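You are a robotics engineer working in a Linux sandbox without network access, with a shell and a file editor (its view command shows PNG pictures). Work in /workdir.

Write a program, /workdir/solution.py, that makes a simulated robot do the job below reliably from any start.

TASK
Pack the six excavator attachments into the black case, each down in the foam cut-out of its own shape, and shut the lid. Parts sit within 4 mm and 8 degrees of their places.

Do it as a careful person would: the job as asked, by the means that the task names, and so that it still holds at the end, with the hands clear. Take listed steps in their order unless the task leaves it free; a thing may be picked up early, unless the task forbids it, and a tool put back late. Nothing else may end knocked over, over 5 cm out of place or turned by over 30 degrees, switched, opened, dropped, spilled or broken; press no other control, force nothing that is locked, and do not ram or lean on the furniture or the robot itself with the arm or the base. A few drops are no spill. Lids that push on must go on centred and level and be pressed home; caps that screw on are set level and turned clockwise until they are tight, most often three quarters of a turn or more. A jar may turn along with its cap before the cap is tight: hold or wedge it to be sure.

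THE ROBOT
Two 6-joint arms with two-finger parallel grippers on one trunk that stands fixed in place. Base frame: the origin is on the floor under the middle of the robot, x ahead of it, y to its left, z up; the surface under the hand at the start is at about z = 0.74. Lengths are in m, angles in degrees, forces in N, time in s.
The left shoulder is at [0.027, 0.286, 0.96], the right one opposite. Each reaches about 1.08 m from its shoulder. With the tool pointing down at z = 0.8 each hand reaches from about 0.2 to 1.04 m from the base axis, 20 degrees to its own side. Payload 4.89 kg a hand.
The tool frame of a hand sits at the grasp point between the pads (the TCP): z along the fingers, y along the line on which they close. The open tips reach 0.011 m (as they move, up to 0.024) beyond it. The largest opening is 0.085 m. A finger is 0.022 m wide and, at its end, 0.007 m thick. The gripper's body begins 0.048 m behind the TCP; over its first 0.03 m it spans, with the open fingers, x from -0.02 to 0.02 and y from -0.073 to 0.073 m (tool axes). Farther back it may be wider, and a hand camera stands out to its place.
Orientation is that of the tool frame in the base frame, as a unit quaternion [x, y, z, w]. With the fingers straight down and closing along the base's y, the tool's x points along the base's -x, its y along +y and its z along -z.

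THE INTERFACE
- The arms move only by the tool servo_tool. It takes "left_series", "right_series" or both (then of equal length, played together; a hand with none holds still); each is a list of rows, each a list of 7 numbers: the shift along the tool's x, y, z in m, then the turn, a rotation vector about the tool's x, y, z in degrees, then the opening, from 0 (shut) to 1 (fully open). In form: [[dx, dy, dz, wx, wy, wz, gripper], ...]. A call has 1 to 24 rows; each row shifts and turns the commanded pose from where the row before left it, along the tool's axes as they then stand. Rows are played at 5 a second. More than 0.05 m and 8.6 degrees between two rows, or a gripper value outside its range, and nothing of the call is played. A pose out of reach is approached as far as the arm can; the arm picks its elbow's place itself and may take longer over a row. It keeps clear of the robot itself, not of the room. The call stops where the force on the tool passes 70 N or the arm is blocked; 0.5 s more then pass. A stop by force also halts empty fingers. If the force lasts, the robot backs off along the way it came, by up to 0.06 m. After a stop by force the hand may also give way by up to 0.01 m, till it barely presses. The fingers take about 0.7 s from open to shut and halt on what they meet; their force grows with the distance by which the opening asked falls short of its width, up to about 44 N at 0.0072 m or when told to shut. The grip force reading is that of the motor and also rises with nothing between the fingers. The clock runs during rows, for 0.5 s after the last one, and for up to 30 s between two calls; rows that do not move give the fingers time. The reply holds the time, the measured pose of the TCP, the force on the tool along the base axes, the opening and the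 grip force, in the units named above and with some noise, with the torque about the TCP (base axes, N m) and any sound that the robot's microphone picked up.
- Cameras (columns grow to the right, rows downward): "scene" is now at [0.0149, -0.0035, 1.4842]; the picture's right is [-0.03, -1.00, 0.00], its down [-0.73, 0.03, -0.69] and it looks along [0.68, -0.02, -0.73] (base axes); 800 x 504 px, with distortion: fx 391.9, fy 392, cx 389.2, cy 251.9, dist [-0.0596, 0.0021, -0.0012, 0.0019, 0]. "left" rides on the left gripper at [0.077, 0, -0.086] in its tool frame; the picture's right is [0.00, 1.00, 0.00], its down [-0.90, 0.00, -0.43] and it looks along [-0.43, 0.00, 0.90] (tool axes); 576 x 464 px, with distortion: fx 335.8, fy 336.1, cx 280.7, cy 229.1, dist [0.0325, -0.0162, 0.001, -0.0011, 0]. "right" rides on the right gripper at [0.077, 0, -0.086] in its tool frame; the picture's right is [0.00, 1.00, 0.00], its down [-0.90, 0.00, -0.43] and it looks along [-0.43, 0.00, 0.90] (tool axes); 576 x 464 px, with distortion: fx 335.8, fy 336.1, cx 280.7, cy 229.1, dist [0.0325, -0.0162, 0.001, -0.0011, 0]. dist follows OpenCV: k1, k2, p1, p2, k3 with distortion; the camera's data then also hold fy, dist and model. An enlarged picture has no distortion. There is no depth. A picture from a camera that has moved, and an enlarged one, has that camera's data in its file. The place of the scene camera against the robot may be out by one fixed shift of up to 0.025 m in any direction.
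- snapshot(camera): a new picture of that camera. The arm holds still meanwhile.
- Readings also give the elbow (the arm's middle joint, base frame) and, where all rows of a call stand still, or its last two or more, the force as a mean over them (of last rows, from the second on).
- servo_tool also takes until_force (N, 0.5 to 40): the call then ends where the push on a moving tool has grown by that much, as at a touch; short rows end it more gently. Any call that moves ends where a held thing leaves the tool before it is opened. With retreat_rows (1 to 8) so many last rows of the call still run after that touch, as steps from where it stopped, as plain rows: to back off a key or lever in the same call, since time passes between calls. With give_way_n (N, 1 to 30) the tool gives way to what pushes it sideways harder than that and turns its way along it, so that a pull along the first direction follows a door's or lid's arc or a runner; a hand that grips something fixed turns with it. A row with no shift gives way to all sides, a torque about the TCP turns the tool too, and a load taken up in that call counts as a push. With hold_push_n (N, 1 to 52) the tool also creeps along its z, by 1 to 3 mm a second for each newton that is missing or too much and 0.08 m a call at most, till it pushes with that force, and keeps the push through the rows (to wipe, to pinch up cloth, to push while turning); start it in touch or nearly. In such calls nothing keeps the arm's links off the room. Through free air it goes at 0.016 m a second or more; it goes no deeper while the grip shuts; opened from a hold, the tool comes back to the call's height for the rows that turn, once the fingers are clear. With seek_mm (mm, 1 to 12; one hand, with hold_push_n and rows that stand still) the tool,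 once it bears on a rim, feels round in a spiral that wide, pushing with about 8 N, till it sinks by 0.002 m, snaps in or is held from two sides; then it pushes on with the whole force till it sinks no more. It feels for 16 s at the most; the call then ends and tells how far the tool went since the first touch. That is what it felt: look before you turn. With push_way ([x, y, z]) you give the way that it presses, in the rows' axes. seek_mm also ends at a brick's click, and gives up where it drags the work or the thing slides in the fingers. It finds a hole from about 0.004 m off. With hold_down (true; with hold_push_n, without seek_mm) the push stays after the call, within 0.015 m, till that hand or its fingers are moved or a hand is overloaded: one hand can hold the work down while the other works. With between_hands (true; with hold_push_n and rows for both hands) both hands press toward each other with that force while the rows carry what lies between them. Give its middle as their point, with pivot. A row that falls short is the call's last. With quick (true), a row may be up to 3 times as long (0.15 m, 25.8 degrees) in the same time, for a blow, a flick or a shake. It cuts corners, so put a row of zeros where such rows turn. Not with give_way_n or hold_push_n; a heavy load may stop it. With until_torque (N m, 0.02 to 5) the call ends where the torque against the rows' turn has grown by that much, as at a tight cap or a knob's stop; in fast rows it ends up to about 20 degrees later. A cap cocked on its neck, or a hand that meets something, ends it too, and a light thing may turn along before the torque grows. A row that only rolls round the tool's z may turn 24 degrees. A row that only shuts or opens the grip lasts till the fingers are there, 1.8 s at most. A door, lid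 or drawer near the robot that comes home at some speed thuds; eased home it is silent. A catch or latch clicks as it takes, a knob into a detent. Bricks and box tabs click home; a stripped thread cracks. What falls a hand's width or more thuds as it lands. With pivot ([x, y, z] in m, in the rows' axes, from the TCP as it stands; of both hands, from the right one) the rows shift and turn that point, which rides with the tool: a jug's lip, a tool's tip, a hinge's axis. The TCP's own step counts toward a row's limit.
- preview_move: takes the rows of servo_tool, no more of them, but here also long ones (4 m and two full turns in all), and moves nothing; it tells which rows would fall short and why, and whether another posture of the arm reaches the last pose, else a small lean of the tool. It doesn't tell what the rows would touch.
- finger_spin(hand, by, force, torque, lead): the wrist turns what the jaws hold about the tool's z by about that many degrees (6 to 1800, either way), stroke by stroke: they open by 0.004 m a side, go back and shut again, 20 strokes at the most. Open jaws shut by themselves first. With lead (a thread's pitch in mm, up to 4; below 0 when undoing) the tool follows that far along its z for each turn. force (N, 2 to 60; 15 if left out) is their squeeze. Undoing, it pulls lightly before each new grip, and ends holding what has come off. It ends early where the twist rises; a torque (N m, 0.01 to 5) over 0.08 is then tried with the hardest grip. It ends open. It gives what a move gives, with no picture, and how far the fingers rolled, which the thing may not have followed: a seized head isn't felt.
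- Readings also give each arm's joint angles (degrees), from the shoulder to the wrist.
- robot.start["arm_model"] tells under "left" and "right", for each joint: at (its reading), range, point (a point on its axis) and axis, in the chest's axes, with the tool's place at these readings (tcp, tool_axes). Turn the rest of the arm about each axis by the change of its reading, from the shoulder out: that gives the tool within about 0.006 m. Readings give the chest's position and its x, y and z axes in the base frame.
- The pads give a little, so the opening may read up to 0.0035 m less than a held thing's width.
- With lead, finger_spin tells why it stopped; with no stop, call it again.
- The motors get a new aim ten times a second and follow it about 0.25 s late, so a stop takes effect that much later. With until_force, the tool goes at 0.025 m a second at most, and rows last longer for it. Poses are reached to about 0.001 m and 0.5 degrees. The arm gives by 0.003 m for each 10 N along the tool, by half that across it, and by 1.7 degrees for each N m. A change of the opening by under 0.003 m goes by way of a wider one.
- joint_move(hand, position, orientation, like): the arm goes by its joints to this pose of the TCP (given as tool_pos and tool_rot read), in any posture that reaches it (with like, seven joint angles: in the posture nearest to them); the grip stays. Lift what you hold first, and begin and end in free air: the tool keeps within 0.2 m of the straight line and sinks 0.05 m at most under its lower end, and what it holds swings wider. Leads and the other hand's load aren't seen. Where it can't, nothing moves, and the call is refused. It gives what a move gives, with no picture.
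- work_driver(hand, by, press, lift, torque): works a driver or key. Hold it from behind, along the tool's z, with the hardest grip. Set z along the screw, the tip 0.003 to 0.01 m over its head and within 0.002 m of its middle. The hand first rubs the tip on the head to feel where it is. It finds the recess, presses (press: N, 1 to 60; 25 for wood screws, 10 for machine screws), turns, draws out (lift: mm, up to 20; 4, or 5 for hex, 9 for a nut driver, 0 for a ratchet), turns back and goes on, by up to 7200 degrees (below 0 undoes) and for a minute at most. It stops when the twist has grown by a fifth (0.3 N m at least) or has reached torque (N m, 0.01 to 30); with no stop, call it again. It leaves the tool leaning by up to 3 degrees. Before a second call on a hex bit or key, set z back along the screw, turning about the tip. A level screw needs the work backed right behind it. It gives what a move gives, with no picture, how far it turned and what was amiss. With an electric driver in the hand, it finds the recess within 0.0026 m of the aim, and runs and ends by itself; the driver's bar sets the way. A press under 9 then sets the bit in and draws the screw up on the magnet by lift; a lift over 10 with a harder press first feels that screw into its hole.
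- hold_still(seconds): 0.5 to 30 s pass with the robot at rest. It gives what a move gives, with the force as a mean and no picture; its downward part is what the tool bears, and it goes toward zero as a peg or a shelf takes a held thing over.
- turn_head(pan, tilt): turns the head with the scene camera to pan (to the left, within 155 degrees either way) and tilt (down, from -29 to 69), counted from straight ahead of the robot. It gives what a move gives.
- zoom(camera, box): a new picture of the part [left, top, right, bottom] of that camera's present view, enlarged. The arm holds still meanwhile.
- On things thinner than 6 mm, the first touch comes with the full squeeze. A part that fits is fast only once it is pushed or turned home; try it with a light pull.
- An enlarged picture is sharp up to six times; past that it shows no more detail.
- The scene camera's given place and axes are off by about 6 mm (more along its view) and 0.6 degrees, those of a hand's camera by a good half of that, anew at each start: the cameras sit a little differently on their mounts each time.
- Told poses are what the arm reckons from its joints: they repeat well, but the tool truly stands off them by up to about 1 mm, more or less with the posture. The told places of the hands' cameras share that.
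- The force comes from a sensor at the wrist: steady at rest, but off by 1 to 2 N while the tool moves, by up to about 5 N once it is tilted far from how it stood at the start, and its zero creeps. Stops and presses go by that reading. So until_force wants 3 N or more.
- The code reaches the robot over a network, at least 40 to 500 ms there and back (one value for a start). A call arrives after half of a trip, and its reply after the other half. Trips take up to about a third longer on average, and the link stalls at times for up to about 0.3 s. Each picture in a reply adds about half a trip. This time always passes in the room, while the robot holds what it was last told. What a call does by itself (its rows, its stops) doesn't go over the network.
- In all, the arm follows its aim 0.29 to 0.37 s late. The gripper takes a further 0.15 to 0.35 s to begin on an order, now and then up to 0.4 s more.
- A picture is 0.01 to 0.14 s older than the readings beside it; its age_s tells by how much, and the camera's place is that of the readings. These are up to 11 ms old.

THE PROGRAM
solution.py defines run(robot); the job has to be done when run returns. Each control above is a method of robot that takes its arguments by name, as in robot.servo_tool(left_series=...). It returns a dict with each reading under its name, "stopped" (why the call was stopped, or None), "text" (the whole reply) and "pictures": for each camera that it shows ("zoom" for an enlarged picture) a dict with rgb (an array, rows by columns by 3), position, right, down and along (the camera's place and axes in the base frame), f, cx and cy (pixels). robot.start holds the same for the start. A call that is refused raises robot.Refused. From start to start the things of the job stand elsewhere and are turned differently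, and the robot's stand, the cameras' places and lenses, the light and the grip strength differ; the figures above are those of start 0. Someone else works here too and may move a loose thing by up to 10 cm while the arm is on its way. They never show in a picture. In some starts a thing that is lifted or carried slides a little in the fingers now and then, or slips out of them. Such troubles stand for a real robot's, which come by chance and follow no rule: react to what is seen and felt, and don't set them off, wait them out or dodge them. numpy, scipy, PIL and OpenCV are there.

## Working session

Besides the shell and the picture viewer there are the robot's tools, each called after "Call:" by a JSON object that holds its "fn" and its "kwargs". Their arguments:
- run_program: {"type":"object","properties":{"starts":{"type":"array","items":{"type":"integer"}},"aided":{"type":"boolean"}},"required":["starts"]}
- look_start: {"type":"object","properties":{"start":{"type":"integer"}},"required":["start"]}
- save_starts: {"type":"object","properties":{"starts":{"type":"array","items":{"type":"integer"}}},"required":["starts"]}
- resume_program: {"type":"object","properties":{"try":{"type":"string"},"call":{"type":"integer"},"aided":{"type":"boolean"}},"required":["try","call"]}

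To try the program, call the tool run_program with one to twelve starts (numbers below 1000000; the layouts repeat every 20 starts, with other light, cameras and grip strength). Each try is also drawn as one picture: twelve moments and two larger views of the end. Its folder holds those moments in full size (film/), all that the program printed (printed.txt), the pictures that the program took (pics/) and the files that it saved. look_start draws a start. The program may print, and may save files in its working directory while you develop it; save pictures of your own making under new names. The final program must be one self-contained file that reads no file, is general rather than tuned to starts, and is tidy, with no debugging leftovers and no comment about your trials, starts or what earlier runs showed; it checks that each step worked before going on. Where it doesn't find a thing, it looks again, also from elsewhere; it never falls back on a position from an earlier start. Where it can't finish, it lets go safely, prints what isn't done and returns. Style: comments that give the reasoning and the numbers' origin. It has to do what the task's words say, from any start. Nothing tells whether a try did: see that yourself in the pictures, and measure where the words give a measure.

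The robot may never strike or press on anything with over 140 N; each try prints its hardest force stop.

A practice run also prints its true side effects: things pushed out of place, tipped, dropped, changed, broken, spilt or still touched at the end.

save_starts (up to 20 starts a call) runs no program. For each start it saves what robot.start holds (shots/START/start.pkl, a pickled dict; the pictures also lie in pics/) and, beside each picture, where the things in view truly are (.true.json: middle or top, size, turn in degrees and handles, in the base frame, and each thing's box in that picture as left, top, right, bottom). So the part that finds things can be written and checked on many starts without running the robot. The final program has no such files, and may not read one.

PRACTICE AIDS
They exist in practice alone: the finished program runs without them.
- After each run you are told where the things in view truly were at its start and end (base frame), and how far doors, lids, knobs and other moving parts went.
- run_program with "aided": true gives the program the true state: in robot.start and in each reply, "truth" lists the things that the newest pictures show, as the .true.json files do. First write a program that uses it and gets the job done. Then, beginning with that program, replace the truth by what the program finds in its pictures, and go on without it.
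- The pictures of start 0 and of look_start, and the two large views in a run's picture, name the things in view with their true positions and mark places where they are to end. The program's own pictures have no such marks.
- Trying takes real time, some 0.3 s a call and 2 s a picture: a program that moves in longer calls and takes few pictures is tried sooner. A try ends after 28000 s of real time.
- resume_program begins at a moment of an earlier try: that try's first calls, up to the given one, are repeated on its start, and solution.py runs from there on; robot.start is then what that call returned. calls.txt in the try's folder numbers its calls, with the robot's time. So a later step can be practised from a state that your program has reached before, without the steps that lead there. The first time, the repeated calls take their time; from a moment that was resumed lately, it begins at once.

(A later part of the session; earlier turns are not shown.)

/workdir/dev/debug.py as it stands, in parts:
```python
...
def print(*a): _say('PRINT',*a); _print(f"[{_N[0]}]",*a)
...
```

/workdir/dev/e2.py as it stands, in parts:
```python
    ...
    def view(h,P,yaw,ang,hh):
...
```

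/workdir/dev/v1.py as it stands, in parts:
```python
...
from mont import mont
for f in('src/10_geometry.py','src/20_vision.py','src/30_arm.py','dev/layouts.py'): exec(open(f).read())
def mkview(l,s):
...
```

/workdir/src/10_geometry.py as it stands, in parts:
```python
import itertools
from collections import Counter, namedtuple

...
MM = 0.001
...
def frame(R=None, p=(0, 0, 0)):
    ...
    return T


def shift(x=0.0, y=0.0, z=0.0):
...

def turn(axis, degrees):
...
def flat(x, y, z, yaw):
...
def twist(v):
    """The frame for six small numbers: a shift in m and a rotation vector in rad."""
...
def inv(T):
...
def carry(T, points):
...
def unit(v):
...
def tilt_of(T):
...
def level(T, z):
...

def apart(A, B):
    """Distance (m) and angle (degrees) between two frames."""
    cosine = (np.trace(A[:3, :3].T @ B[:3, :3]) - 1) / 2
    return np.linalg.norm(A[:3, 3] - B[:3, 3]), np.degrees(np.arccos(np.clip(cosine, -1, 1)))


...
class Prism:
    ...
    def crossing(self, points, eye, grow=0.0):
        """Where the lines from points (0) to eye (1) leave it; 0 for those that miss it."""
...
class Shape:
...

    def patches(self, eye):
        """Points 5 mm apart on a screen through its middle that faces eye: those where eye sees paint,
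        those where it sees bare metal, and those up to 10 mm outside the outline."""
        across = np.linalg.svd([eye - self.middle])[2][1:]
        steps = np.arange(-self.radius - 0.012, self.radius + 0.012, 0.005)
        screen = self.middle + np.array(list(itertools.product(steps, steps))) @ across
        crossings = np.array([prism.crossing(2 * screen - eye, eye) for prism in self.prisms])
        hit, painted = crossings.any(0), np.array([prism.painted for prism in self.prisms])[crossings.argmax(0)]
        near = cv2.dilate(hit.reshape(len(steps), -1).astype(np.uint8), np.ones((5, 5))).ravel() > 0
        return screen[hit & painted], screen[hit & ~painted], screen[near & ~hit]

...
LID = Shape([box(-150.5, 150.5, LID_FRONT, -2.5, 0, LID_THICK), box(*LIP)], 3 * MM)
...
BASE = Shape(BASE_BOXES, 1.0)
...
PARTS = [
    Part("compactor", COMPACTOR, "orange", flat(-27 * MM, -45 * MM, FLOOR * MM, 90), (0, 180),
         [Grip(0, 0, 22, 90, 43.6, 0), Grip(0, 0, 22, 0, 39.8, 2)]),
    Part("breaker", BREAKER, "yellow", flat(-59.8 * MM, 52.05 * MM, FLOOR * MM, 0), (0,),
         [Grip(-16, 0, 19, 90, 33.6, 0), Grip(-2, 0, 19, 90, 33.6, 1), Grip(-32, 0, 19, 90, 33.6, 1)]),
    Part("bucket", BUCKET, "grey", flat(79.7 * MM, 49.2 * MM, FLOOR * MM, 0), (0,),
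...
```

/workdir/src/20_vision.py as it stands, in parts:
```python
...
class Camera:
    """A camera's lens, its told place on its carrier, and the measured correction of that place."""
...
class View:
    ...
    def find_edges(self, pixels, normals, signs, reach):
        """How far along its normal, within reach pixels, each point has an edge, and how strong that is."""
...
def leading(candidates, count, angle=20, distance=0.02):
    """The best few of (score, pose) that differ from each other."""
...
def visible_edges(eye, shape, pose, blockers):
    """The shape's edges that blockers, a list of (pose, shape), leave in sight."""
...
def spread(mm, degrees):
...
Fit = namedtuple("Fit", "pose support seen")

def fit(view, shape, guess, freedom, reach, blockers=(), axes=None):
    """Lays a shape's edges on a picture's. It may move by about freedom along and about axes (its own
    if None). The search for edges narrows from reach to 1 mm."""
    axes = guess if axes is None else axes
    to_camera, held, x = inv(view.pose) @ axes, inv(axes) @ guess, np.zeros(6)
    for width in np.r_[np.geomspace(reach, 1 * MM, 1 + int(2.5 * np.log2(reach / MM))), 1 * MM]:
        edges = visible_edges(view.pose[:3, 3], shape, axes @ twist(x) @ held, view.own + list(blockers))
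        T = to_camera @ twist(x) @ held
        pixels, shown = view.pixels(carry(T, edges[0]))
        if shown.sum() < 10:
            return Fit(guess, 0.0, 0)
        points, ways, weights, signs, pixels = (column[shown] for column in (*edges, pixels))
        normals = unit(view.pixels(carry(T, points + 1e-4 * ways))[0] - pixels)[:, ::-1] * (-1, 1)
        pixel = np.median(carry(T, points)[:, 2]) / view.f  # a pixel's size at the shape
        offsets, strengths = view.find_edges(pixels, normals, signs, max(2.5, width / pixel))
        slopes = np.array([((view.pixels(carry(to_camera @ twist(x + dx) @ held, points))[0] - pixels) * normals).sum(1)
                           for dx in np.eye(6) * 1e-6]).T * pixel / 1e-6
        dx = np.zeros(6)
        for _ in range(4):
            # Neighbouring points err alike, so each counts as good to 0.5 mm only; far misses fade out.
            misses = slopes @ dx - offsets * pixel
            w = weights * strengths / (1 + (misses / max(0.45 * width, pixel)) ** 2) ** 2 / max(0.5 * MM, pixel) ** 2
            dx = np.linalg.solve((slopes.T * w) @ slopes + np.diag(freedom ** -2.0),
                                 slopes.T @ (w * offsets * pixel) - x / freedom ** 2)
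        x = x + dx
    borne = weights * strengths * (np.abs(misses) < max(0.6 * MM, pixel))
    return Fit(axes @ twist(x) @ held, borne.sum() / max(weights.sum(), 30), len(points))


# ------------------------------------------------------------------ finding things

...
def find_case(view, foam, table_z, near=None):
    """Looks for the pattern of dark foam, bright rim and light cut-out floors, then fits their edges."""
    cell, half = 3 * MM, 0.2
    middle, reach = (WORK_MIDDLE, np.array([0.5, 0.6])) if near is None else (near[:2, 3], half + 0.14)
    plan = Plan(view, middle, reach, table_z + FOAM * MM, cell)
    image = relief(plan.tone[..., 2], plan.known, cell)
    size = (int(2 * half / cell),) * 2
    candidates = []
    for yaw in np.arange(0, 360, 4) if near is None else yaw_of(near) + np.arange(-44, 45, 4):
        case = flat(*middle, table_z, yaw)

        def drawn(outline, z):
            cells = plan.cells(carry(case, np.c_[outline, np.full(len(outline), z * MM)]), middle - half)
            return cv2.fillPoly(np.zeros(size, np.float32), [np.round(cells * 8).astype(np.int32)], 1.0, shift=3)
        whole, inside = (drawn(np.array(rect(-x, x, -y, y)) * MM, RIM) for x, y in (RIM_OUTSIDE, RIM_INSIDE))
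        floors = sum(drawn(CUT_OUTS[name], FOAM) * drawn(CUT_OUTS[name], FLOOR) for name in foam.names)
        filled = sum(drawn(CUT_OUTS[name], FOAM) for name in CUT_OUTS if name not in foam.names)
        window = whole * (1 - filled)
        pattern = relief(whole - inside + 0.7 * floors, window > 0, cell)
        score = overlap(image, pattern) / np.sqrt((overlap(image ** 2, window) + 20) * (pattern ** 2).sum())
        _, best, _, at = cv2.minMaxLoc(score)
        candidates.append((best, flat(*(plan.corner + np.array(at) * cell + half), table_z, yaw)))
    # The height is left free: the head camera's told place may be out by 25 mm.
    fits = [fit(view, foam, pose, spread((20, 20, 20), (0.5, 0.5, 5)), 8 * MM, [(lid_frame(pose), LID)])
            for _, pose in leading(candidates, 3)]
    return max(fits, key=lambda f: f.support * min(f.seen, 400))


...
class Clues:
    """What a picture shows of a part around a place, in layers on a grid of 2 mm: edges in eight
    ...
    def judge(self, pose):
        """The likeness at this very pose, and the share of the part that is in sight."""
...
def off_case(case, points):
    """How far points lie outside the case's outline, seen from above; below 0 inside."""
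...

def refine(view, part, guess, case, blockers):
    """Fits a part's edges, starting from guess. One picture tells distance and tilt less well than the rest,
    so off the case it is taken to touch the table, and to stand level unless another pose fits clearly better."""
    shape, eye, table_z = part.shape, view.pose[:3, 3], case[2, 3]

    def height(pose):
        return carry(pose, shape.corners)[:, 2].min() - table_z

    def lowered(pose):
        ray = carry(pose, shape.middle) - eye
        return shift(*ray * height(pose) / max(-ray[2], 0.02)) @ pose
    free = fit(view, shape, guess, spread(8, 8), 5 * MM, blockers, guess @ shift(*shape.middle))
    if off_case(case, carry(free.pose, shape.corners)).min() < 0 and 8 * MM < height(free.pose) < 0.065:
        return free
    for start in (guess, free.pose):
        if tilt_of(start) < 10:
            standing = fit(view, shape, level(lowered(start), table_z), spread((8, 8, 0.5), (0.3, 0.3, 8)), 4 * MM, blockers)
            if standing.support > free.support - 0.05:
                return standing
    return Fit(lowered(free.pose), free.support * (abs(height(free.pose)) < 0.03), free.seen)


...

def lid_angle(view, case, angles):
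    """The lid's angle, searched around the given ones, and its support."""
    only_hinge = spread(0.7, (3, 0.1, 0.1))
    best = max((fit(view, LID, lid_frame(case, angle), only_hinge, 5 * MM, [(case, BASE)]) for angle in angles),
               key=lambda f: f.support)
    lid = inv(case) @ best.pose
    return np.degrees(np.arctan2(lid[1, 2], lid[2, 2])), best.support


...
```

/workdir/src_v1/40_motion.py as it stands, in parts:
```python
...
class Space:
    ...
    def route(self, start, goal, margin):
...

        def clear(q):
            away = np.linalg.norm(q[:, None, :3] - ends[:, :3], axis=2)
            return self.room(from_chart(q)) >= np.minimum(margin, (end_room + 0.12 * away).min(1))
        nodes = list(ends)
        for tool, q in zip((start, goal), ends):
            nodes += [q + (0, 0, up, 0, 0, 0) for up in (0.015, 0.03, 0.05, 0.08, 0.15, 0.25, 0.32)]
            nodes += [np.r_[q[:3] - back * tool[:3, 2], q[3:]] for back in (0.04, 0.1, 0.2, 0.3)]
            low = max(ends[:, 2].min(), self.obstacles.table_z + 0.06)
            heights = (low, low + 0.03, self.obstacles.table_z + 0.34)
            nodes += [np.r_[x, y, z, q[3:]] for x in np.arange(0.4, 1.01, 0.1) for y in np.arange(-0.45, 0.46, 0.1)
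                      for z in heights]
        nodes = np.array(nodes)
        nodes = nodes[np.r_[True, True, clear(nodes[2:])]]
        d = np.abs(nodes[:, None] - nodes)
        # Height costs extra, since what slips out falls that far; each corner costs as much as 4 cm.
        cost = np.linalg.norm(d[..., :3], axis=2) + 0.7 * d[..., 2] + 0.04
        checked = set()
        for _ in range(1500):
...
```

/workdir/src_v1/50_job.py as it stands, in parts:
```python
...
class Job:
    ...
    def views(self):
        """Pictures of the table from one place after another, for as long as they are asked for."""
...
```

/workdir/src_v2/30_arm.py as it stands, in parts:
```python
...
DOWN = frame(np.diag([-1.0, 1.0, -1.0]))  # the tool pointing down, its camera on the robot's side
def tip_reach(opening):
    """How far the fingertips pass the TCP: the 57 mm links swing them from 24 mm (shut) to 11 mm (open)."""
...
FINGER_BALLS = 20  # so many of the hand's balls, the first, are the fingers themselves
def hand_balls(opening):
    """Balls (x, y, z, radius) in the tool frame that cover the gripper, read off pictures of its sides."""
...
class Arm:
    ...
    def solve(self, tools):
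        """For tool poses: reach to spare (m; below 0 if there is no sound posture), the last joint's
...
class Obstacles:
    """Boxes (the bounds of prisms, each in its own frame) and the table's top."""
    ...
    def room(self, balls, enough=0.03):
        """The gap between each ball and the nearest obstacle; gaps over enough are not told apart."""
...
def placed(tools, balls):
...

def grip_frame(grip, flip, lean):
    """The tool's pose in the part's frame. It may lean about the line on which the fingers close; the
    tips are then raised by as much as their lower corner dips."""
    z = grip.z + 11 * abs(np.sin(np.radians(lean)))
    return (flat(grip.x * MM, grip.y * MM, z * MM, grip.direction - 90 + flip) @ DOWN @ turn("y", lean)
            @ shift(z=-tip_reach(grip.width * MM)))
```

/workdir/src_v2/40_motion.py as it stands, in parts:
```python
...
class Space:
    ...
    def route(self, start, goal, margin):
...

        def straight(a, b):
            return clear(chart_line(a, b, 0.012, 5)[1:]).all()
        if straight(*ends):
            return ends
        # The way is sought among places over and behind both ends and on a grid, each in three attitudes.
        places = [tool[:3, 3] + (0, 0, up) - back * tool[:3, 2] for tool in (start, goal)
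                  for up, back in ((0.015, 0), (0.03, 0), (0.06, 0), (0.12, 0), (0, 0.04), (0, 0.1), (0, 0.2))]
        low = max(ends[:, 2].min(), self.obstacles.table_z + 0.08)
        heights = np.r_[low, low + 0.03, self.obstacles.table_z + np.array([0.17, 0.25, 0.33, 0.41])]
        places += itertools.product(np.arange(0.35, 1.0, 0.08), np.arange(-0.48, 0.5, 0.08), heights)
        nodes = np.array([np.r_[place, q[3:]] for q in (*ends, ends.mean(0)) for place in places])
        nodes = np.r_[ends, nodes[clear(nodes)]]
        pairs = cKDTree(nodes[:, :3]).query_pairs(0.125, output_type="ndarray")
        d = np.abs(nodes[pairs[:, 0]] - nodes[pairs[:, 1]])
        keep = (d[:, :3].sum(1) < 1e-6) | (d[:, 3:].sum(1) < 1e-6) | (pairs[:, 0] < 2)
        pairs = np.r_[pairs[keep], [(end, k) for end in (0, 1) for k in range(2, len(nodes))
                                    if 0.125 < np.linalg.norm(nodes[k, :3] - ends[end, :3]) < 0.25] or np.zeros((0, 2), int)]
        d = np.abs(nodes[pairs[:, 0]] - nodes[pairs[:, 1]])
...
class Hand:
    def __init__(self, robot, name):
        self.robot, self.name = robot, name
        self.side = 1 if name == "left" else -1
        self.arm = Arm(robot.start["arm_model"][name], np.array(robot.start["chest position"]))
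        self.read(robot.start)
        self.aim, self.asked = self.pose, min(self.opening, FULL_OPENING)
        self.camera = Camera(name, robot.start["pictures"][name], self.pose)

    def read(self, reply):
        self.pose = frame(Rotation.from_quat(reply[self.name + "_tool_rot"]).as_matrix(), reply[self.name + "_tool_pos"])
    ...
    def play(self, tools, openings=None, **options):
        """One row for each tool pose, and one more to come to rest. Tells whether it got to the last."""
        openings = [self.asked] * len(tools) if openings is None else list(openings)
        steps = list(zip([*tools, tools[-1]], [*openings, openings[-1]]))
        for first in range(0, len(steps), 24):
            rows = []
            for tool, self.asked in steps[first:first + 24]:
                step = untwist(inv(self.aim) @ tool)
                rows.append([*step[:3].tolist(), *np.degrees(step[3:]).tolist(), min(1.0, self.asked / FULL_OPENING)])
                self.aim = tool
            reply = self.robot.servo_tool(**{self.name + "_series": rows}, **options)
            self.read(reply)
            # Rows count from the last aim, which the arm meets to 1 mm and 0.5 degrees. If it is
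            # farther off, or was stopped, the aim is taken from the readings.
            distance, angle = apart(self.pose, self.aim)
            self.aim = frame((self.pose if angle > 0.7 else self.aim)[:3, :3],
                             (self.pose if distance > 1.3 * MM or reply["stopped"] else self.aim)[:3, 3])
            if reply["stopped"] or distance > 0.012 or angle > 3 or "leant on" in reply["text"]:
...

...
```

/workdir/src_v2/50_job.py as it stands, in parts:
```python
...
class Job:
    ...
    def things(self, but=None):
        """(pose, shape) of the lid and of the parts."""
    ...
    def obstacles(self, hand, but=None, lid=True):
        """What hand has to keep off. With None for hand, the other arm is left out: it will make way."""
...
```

View /workdir/tmp/a.png

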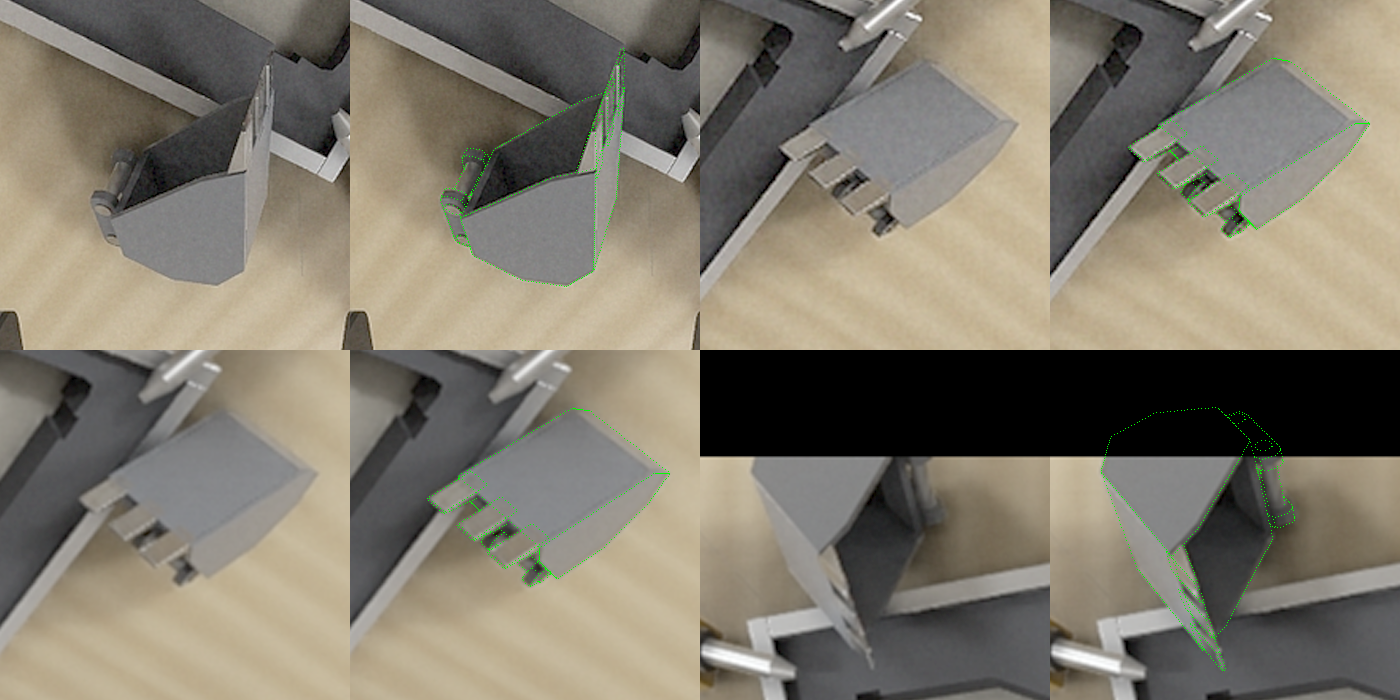

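```bash
cd /workdir && python3 - <<'E'
import re
# ---------------- geometry
s=open('src/10_geometry.py').read()
s=s.replace('''def apart(A, B):''','''def sides(count):
    """Turns that take count directions, spread evenly over the sphere by the golden angle, to the z axis."""
    return np.array([turn("y", np.degrees(np.arccos(1 - (2 * k + 1) / count))) @ turn("z", 137.508 * k) for k in range(count)])


def apart(A, B):''')
s=s.replace("from collections import Counter, namedtuple","from collections import Counter, defaultdict, namedtuple\nfrom functools import lru_cache")
s=s.replace('''    def patches(self, eye):''','''    def centre(self):
        """The centre of its volume, which stands in for that of its weight."""
        grid = self.middle + np.array(list(itertools.product(np.arange(-self.radius, self.radius, 2.5 * MM), repeat=3)))
        return grid[np.any([(grid @ p.normals.T < p.offsets).all(1) for p in self.prisms], 0)].mean(0)

    def patches(self, eye):''')
open('src/10_geometry.py','w').write(s)

# ---------------- vision
s=open('src/20_vision.py').read()
a=s.index('def fit('); b=s.index('# ------------------------------------------------------------------ finding things')
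s=s[:a]+'''def edge_misses(view, shape, poses, reach, blockers):
    """For each edge point in sight of the shape at poses[0]: how far (m) the picture's edge lies from it, that
    edge's strength, the point's weight, a pixel's size there, and how far it moves for each of the other poses."""
    edges = visible_edges(view.pose[:3, 3], shape, poses[0], view.own + list(blockers))
    to_camera = inv(view.pose) @ poses
    pixels, shown = view.pixels(carry(to_camera[0], edges[0]))
    if not shown.any():
        return np.zeros((0, 3 + len(poses)))
    points, ways, weights, signs, pixels = (column[shown] for column in (*edges, pixels))
    normals = unit(view.pixels(carry(to_camera[0], points + 1e-4 * ways))[0] - pixels)[:, ::-1] * (-1, 1)
    pixel = np.median(carry(to_camera[0], points)[:, 2]) / view.f
    offsets, strengths = view.find_edges(pixels, normals, signs, max(2.5, reach / pixel))
    moves = [((view.pixels(carry(T, points))[0] - pixels) * normals).sum(1) * pixel for T in to_camera[1:]]
    return np.column_stack([offsets * pixel, strengths, weights, np.full(len(points), pixel), *moves])


def fit(views, shape, guess, freedom, reach, blockers=(), axes=None):
    """Lays a shape's edges on those of one or more pictures. It may move by about freedom along and about
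    axes (its own if None). The search for edges narrows from reach to 1 mm."""
    axes = guess if axes is None else axes
    held, x = inv(axes) @ guess, np.zeros(6)
    for width in np.r_[np.geomspace(reach, 1 * MM, 1 + int(2.5 * np.log2(reach / MM))), 1 * MM]:
        poses = np.array([axes @ twist(x + dx) @ held for dx in np.eye(7)[:, 1:] * 1e-6])
        table = np.vstack([edge_misses(view, shape, poses, width, blockers) for view in views])
        if len(table) < 10:
            return Fit(guess, 0.0, 0)
        (offsets, strengths, weights, pixel), slopes = table[:, :4].T, table[:, 4:] / 1e-6
        dx = np.zeros(6)
        for _ in range(4):
            # Neighbouring points err alike, so each counts as good to 0.5 mm only; far misses fade out.
            misses = slopes @ dx - offsets
            w = weights * strengths / (1 + (misses / np.maximum(0.45 * width, pixel)) ** 2) ** 2
            w /= np.maximum(0.5 * MM, pixel) ** 2
            dx = np.linalg.solve((slopes.T * w) @ slopes + np.diag(freedom ** -2.0),
                                 slopes.T @ (w * offsets) - x / freedom ** 2)
        x = x + dx
    borne = weights * strengths * (np.abs(misses) < np.maximum(0.6 * MM, pixel))
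    return Fit(axes @ twist(x) @ held, borne.sum() / max(weights.sum(), 30), len(table))


'''+s[b:]
a=s.index('def refine('); b=s.index('def lid_angle(')
s=s[:a]+'''def refine(views, part, guess, case, blockers):
    """Fits a part's edges, starting from guess. One picture tells distance and tilt less well than the rest,
    so off the case it is taken to touch the table, and to stand level unless another pose fits clearly better."""
    shape, table_z, blockers = part.shape, case[2, 3], [*blockers, (case, BASE)]

    def height(pose):
        return carry(pose, shape.corners)[:, 2].min() - table_z

    def lowered(pose):
        ray = unit(carry(pose, shape.middle) - views[0].pose[:3, 3])
        way = (0, 0, 1) + 25 * ray * ray[2]  # the error along the line of sight is some five times that across it
        return shift(*-way / way[2] * height(pose)) @ pose
    free = Fit(guess, 0.0, 0)
    for _ in range(4):  # a guess that is well off takes several rounds
        last, free = free, fit(views, shape, free.pose, spread(8, 8), 5 * MM, blockers, free.pose @ shift(*shape.middle))
        if free.support < max(0.3, last.support + 0.02) or free.support > 0.75:
            break
    if off_case(case, carry(free.pose, shape.corners)).min() < 0 and 8 * MM < height(free.pose) < 0.065:
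        return free
    for start in (guess, free.pose):
        if tilt_of(start) < 10:
            standing = fit(views, shape, level(lowered(start), table_z), spread((8, 8, 0.5), (0.3, 0.3, 8)), 4 * MM, blockers)
            if standing.support > free.support - 0.05:
                return standing
    return Fit(lowered(free.pose), free.support * (abs(height(free.pose)) < 0.03), free.seen)


# merit is 1.05 to 1.5 where a part is, and mostly under 1 where it is not.
Find = namedtuple("Find", "pose support merit")


def find_part(view, part, place, case, blockers, any_way=False):
    """Poses near place in which the part may stand upright or, if asked, lie in any way; the best first."""
    clues = Clues(view, part, place, case, blockers)
    yaws = [0] if len(part.turns) > 2 else np.arange(0, 360 / len(part.turns), 7.5)
    matches = leading(clues.matches([turn("z", yaw) for yaw in yaws]), 3)
    poses = [pose for score, pose in matches if score > matches[0][0] - 0.1]
    if any_way:  # 160 sides lie 16 degrees apart
        facing = frame(Rotation.align_vectors([unit(clues.eye - clues.place)], [(0, 0, 1)])[0].as_matrix())
        poses += [pose for _, pose in leading(clues.matches(facing @ sides(160), np.arange(0, 360, 9)), 16)]
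    finds = []
    for pose, support, _ in (refine([view], part, pose, case, blockers) for pose in poses):
        likeness, shown = clues.judge(pose)
        # A corner of an outline fits many things. An upright part is likelier than one that
        # looks much the same upside down.
        finds.append(Find(pose, support, 0.6 * likeness + support - 1.5 * max(0, 0.8 - shown) - tilt_of(pose) / 1600))
    return sorted(finds, key=lambda f: -f.merit)


'''+s[b:]
s=s.replace("fit(view, foam","fit([view], foam").replace("fit(view, LID","fit([view], LID")
open('src/20_vision.py','w').write(s)

# ---------------- arm
s=open('src/30_arm.py').read()
a=s.index('def grip_frame(')
s=s[:a]+'''def grip_frame(grip, flip, lean):
    """The tool's pose in the part's frame. It may lean about the line on which the fingers close; the tips
    then go up by as much as their lower corner dips, and as far on, to keep the pads' touch centred."""
    lean_sine = np.sin(np.radians(lean))
    return (flat(grip.x * MM, grip.y * MM, grip.z * MM, grip.direction - 90 + flip) @ DOWN
            @ shift(11 * MM * lean_sine, 0, -11 * MM * abs(lean_sine)) @ turn("y", lean) @ shift(z=-tip_reach(grip.width * MM)))


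def grips_all_round(part):
    """Grips from every side, for a part that has toppled: (tool pose in the part's frame, width, penalty).
    They close like its usual grips, or across its thickness, wherever the pads find two faces opposite."""
    shape, centre = part.shape, part.shape.centre()
    steps = np.arange(-shape.radius - 0.02, shape.radius + 0.02, 1.5 * MM)
    grid = np.array(list(itertools.product(steps, [0], steps)))
    bases = [turn("z", t) @ flat(grip.x * MM, grip.y * MM, centre[2], grip.direction - 90)
             for grip in part.grips for t in part.turns if t < 180] + [shift(*centre) @ turn("x", 90)]
    for base in bases:
        ends = carry(base, grid - (0, 0.08, 0)), carry(base, grid + (0, 0.08, 0))
        # How far the part reaches to each side, along the closing line.
        faces = np.array([np.max([prism.crossing(*ends[::s]) for prism in shape.prisms], 0) * 0.16 - 0.08 for s in (1, -1)])
        for around, depth in itertools.product(range(0, 360, 15), (-10 * MM, -3 * MM, 4 * MM)):
            tips = turn("y", around) @ shift(z=depth)
            x, _, z = carry(inv(tips), grid).T
            pad, passed = (np.abs(x) < 11 * MM) & (z < 0), (np.abs(x) < 14 * MM) & (z < 3 * MM)
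            reach = faces[:, pad].max(1)
            touch = pad & (z > -37 * MM) & (faces > reach[:, None] - 1.1 * MM).all(0)  # the pads give that much
            area, width = touch.sum() * 1.5 ** 2, reach.sum()  # square mm, m
            if area < 60 or not 0.015 < width < 0.07 or (faces[:, passed].max(1) > reach + 3 * MM).any():
                continue
            off_centre = np.linalg.norm((grid[touch].mean(0) - carry(inv(base), centre))[::2])
            for flip in (0, 180):
                tool = base @ tips @ shift(0, (reach[0] - reach[1]) / 2, -tip_reach(width)) @ turn("z", flip)
                knuckles = placed(tool[None], hand_balls(width)[FINGER_BALLS:])
                if Obstacles(-1.0, [(np.eye(4), shape.prisms)]).room(knuckles).min() > 0:
                    yield tool, width, 200 / area + off_centre / 0.005


@lru_cache(None)
def landings(shape):
    """For a shape that is let go on a table: a tree of directions in it that may point down, and a cost for
    each, from the tilt that it ends in and from how far it falls. It tips until its centre sinks no more."""
    arms = shape.corners - shape.centre()
    downs = ends = -sides(2000)[:, 2, :3]
    for step in np.radians(np.geomspace(3, 0.3, 200)):
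        lowest = arms[(ends @ arms.T).argmax(1)]
        ends = unit(ends - step * unit(lowest - (lowest * ends).sum(1, keepdims=True) * ends))
    tilt, fall = np.degrees(np.arccos(np.clip([-ends[:, 2], (ends * downs).sum(1)], -1, 1)))
    return cKDTree(downs), (tilt + 30 * (tilt > 20)) / 5 + fall / 6
'''
open('src/30_arm.py','w').write(s)

# ---------------- motion
s=open('src/40_motion.py').read()
s=s.replace('''        low = max(ends[:, 2].min(), self.obstacles.table_z + 0.08)
        heights = np.r_[low, low + 0.03, self.obstacles.table_z + np.array([0.17, 0.25, 0.33, 0.41])]
''','''        low = max(ends[:, 2].min(), self.obstacles.table_z + 0.06)
        heights = np.r_[low + np.array([0, 0.028, 0.05]), self.obstacles.table_z + np.array([0.17, 0.25, 0.33, 0.41])]
''')
s=s.replace('''        self.camera = Camera(name, robot.start["pictures"][name], self.pose)
''','''        self.camera = Camera(name, robot.start["pictures"][name], self.pose)
        self.track = []  # the places that it has been sent to
''')
s=s.replace('''                self.aim = tool
''','''                self.aim = tool
                self.track.append(tool[:2, 3])
''')
open('src/40_motion.py','w').write(s)
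E
cat > tmp/a.py <<'E'
exec(open('dev/lib.py').read())
for p in PARTS:
    t=time.time(); g=list(grips_all_round(p)); t1=time.time(); tree,c=landings(p.shape)
    from collections import Counter as C
    print(p.name,np.round(p.shape.centre()*1000),len(g),round(t1-t,1),round(time.time()-t1,1),dict(C((tuple(np.round(np.abs(x[0][:3,1]),1).tolist()),round(x[1]*1000)) for x in g)))
    for ax in('x','y'):
        print('   ',ax,[int(c[tree.query(-turn(ax,a)[2,:3])[1]]) for a in range(-180,180,15)])
E
python3 tmp/a.py; python3 dev/g1.py | grep -- " 30 \| -30 " | cut -c1-130
```

```text
compactor [ 0. -0. 13.] 196 0.2 0.2 {((0.0, 1.0, 0.0), 46): 74, ((0.0, 1.0, 0.0), 44): 38, ((1.0, 0.0, 0.0), 40): 12, ((0.0, 0.0, 1.0), 46): 72}
    x [42, 44, 34, 31, 28, 26, 24, 27, 17, 7, 4, 2, 0, 2, 5, 7, 16, 27, 25, 26, 28, 31, 33, 44]
    y [42, 44, 35, 32, 30, 31, 34, 12, 10, 7, 4, 2, 0, 2, 5, 7, 10, 12, 34, 32, 30, 32, 34, 44]
breaker [-16.  -0.  17.] 354 0.7 0.5 {((0.0, 1.0, 0.0), 34): 260, ((0.0, 1.0, 0.0), 44): 38, ((0.0, 0.0, 1.0), 32): 56}
    x [42, 44, 46, 49, 28, 26, 24, 26, 29, 7, 4, 2, 0, 2, 5, 7, 29, 26, 24, 26, 28, 49, 47, 44]
    y [42, 44, 46, 49, 51, 54, 24, 26, 10, 7, 4, 2, 0, 2, 5, 7, 10, 12, 57, 54, 51, 49, 46, 44]
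bucket [-11.  -7.  17.] 156 0.2 0.2 {((0.0, 1.0, 0.0), 58): 34, ((0.7, 0.7, 0.0), 48): 16, ((0.0, 0.0, 1.0), 34): 106}
    x [42, 44, 46, 49, 52, 26, 24, 26, 10, 7, 4, 2, 0, 2, 5, 7, 29, 26, 24, 26, 28, 49, 47, 44]
    y [42, 44, 46, 49, 51, 27, 25, 26, 28, 7, 4, 2, 0, 2, 5, 7, 10, 31, 31, 31, 51, 49, 46, 44]
ripper [-7.  8. 15.] 178 0.2 0.6 {((0.0, 1.0, 0.0), 40): 70, ((0.0, 1.0, 0.0), 22): 4, ((0.0, 0.0, 1.0), 31): 70, ((0.0, 0.0, 1.0), 32): 14, ((0.0, 0.0, 1.0), 33): 20}
    x [42, 44, 46, 34, 28, 26, 24, 26, 29, 15, 5, 2, 0, 2, 5, 7, 10, 26, 25, 27, 36, 49, 47, 43]
    y [42, 44, 46, 49, 51, 26, 24, 26, 10, 8, 5, 3, 0, 2, 5, 7, 10, 38, 38, 38, 51, 49, 46, 43]
coupler [-1. -0. 16.] 158 0.1 0.2 {((0.9, 0.4, 0.0), 50): 24, ((0.0, 0.0, 1.0), 33): 66, ((0.0, 0.0, 1.0), 31): 68}
    x [42, 44, 46, 49, 28, 26, 24, 26, 29, 8, 5, 3, 1, 2, 5, 7, 16, 26, 24, 26, 28, 48, 46, 43]
    y [42, 44, 46, 48, 51, 28, 27, 28, 29, 8, 5, 3, 1, 3, 5, 7, 10, 27, 26, 27, 51, 49, 46, 43]
magnet [ 0.  0. 13.] 568 0.3 0.1 {((1.0, 0.0, 0.0), 54): 88, ((1.0, 0.0, 0.0), 53): 4, ((0.9, 0.5, 0.0), 54): 184, ((0.9, 0.5, 0.0), 53): 8, ((0.5, 0.9, 0.0), 54): 184, ((0.5, 0.9, 0.0), 53): 8, ((0.0, 1.0, 0.0), 54): 88, ((0.0, 1.0, 0.0), 53): 4}
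    x [42, 37, 35, 33, 36, 26, 24, 26, 10, 7, 4, 2, 0, 2, 5, 7, 9, 26, 25, 26, 36, 33, 35, 38]
    y [42, 37, 35, 33, 35, 26, 24, 26, 10, 7, 4, 2, 0, 2, 5, 7, 10, 26, 24, 26, 35, 34, 35, 38]
compa (0, 0, 22, 90, 43.6) 30  | w 43.6 mid 0.0 x[-11,11] z[-14,-0] x[-11,11] z[-14,-0] | w 43.6 mid 0.0 | w 43.6 mid 0.0
compa (0, 0, 22, 90, 43.6) -30  | w 43.6 mid 0.0 x[-11,11] z[-14,-0] x[-11,11] z[-14,-0] | w 43.6 mid 0.0 | w 43.6 mid 0.0
compa (0, 0, 22, 0, 39.8) 30  | w 39.8 mid 0.0 x[-11,11] z[-14,-0] x[-11,11] z[-14,-0] | w 39.8 mid -0.0 | w 39.8 mid 0.0
compa (0, 0, 22, 0, 39.8) -30  | w 39.8 mid -0.0 x[-11,11] z[-14,-0] x[-11,11] z[-14,-0] | w 39.8 mid -0.0 | w 39.8 mid -0.0
break (-16, 0, 19, 90, 33.6) 30  | w 33.6 mid 0.0 x[-11,11] z[-14,-0] x[-11,11] z[-14,-0] | w 33.6 mid 0.0 | w 33.6 mid 0.0
break (-16, 0, 19, 90, 33.6) -30  | w 33.6 mid 0.0 x[-11,11] z[-14,-0] x[-11,11] z[-14,-0] | w 33.6 mid 0.0 | w 33.6 mid 0.0
break (-2, 0, 19, 90, 33.6) 30  | w 33.6 mid 0.0 x[-11,11] z[-14,-0] x[-11,11] z[-14,-0] | w 33.6 mid 0.0 | w 33.6 mid 0.0
break (-2, 0, 19, 90, 33.6) -30  | w 33.6 mid 0.0 x[-9,11] z[-13,-0] x[-9,11] z[-13,-0] | w 33.6 mid 0.0 | w 33.6 mid 0.0
break (-32, 0, 19, 90, 33.6) 30  | w 33.6 mid 0.0 x[-11,11] z[-14,-0] x[-11,10] z[-14,-0] | w 33.6 mid 0.0 | w 33.6 mid 0.0
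break (-32, 0, 19, 90, 33.6) -30  | w 33.6 mid 0.0 x[-11,11] z[-13,-0] x[-11,11] z[-13,-0] | w 33.6 mid 0.0 | w 33.6 mid 0.0
bucke (-15.5, -0.2, 19.5, 90, 58) 30  | w 58.0 mid 0.0 x[-11,7] z[-10,-0] x[-11,7] z[-16,-0] | w 58.0 mid 0.0 | w 58.0 mid 0.0
bucke (-15.5, -0.2, 19.5, 90, 58) -30  | w 58.0 mid 0.0 x[-4,11] z[-11,-0] x[-11,11] z[-14,-0] | w 58.0 mid 0.0 | w 58.0 mid 0.0
bucke (-16.2, -8.65, 21, 42.3, 48.3) 30  | w 48.2 mid -0.0 x[-11,11] z[-15,-0] x[3,7] z[-5,-0] | w 48.2 mid -0.0 | w 48.2 mid -0.0
bucke (-16.2, -8.65, 21, 42.3, 48.3) -30  | w 48.2 mid -0.0 x[-11,11] z[-15,-0] x[8,11] z[-14,-9] | w 48.2 mid -0.0 | w 48.2 mid -
bucke (-16.2, -8.65, 21, 42.3, 48.3) 30  | w 48.2 mid -0.0 x[-11,11] z[-15,-0] x[3,7] z[-5,-0] | w 48.2 mid -0.0 | w 48.2 mid -0.0
bucke (-16.2, -8.65, 21, 42.3, 48.3) -30  | w 48.2 mid -0.0 x[-11,11] z[-15,-0] x[8,11] z[-14,-9] | w 48.2 mid -0.0 | w 48.2 mid -
rippe (-31.1, 4.85, 19, 90, 39.5) 30  | w 39.5 mid 0.0 x[-9,1] z[-11,-0] x[-9,1] z[-11,-0] | w 39.5 mid 0.0 | w 39.5 mid 0.0
rippe (-31.1, 4.85, 19, 90, 39.5) -30  | w 39.5 mid 0.0 x[-1,9] z[-11,-0] x[-1,9] z[-11,-0] | w 39.5 mid 0.0 | w 39.5 mid 0.0
rippe (7.7, 10.8, 18.5, 88.7, 22.5) 30  | w 22.8 mid -0.2 x[-11,7] z[-9,-0] x[6,7] z[-0,-0] | w 22.8 mid -0.2 | w 22.8 mid -0.2
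rippe (7.7, 10.8, 18.5, 88.7, 22.5) -30  | w 22.1 mid 0.1 x[-3,11] z[-10,-0] x[-6,11] z[-10,-0] | w 22.0 mid 0.1 | w 22.8 mid -0.2
coupl (1.7, 3.6, 20, -21.1, 50) 30  | w 50.0 mid 0.4 x[-6,6] z[-9,-0] x[-11,3] z[-13,-1] | w 50.0 mid 0.4 | w 50.0 mid 0.4
coupl (1.7, 3.6, 20, -21.1, 50) -30  | w 50.0 mid 0.4 x[0,11] z[-12,-3] x[-11,9] z[-11,-0] | w 50.0 mid 0.4 | w 50.0 mid 0.4
coupl (10.5, 0.05, 22, 90, 41.7) 30  | w 41.7 mid -0.0 x[-8,6] z[-7,-0] x[-11,-3] z[-7,-0] | w 41.7 mid -0.0 | w 41.7 mid -0.0
coupl (10.5, 0.05, 22, 90, 41.7) -30  | w 41.7 mid -0.0 x[1,11] z[-10,-0] x[-1,8] z[-4,-0] | w 41.7 mid -0.0 | w 41.7 mid -0.0
coupl (-12.5, 0.05, 22, 90, 41.7) 30  | w 41.7 mid -0.0 x[-11,-1] z[-10,-1] x[-8,1] z[-4,-0] | w 41.7 mid -0.0 | w 41.7 mid -0.0
coupl (-12.5, 0.05, 22, 90, 41.7) -30  | w 41.7 mid -0.0 x[-7,7] z[-7,-0] x[3,11] z[-7,-0] | w 41.7 mid -0.0 | w 41.7 mid -0.0
magne (0, 0, 27, 0, 22.1) 30  | w 22.1 mid 0.0 x[-8,-1] z[-7,-0] x[-8,-1] z[-7,-0] | w 22.1 mid 0.0 | w 22.1 mid 0.0
magne (0, 0, 27, 0, 22.1) -30  | w 22.1 mid 0.0 x[1,8] z[-7,-0] x[1,8] z[-7,-0] | w 22.1 mid 0.0 | w 22.1 mid 0.0
```

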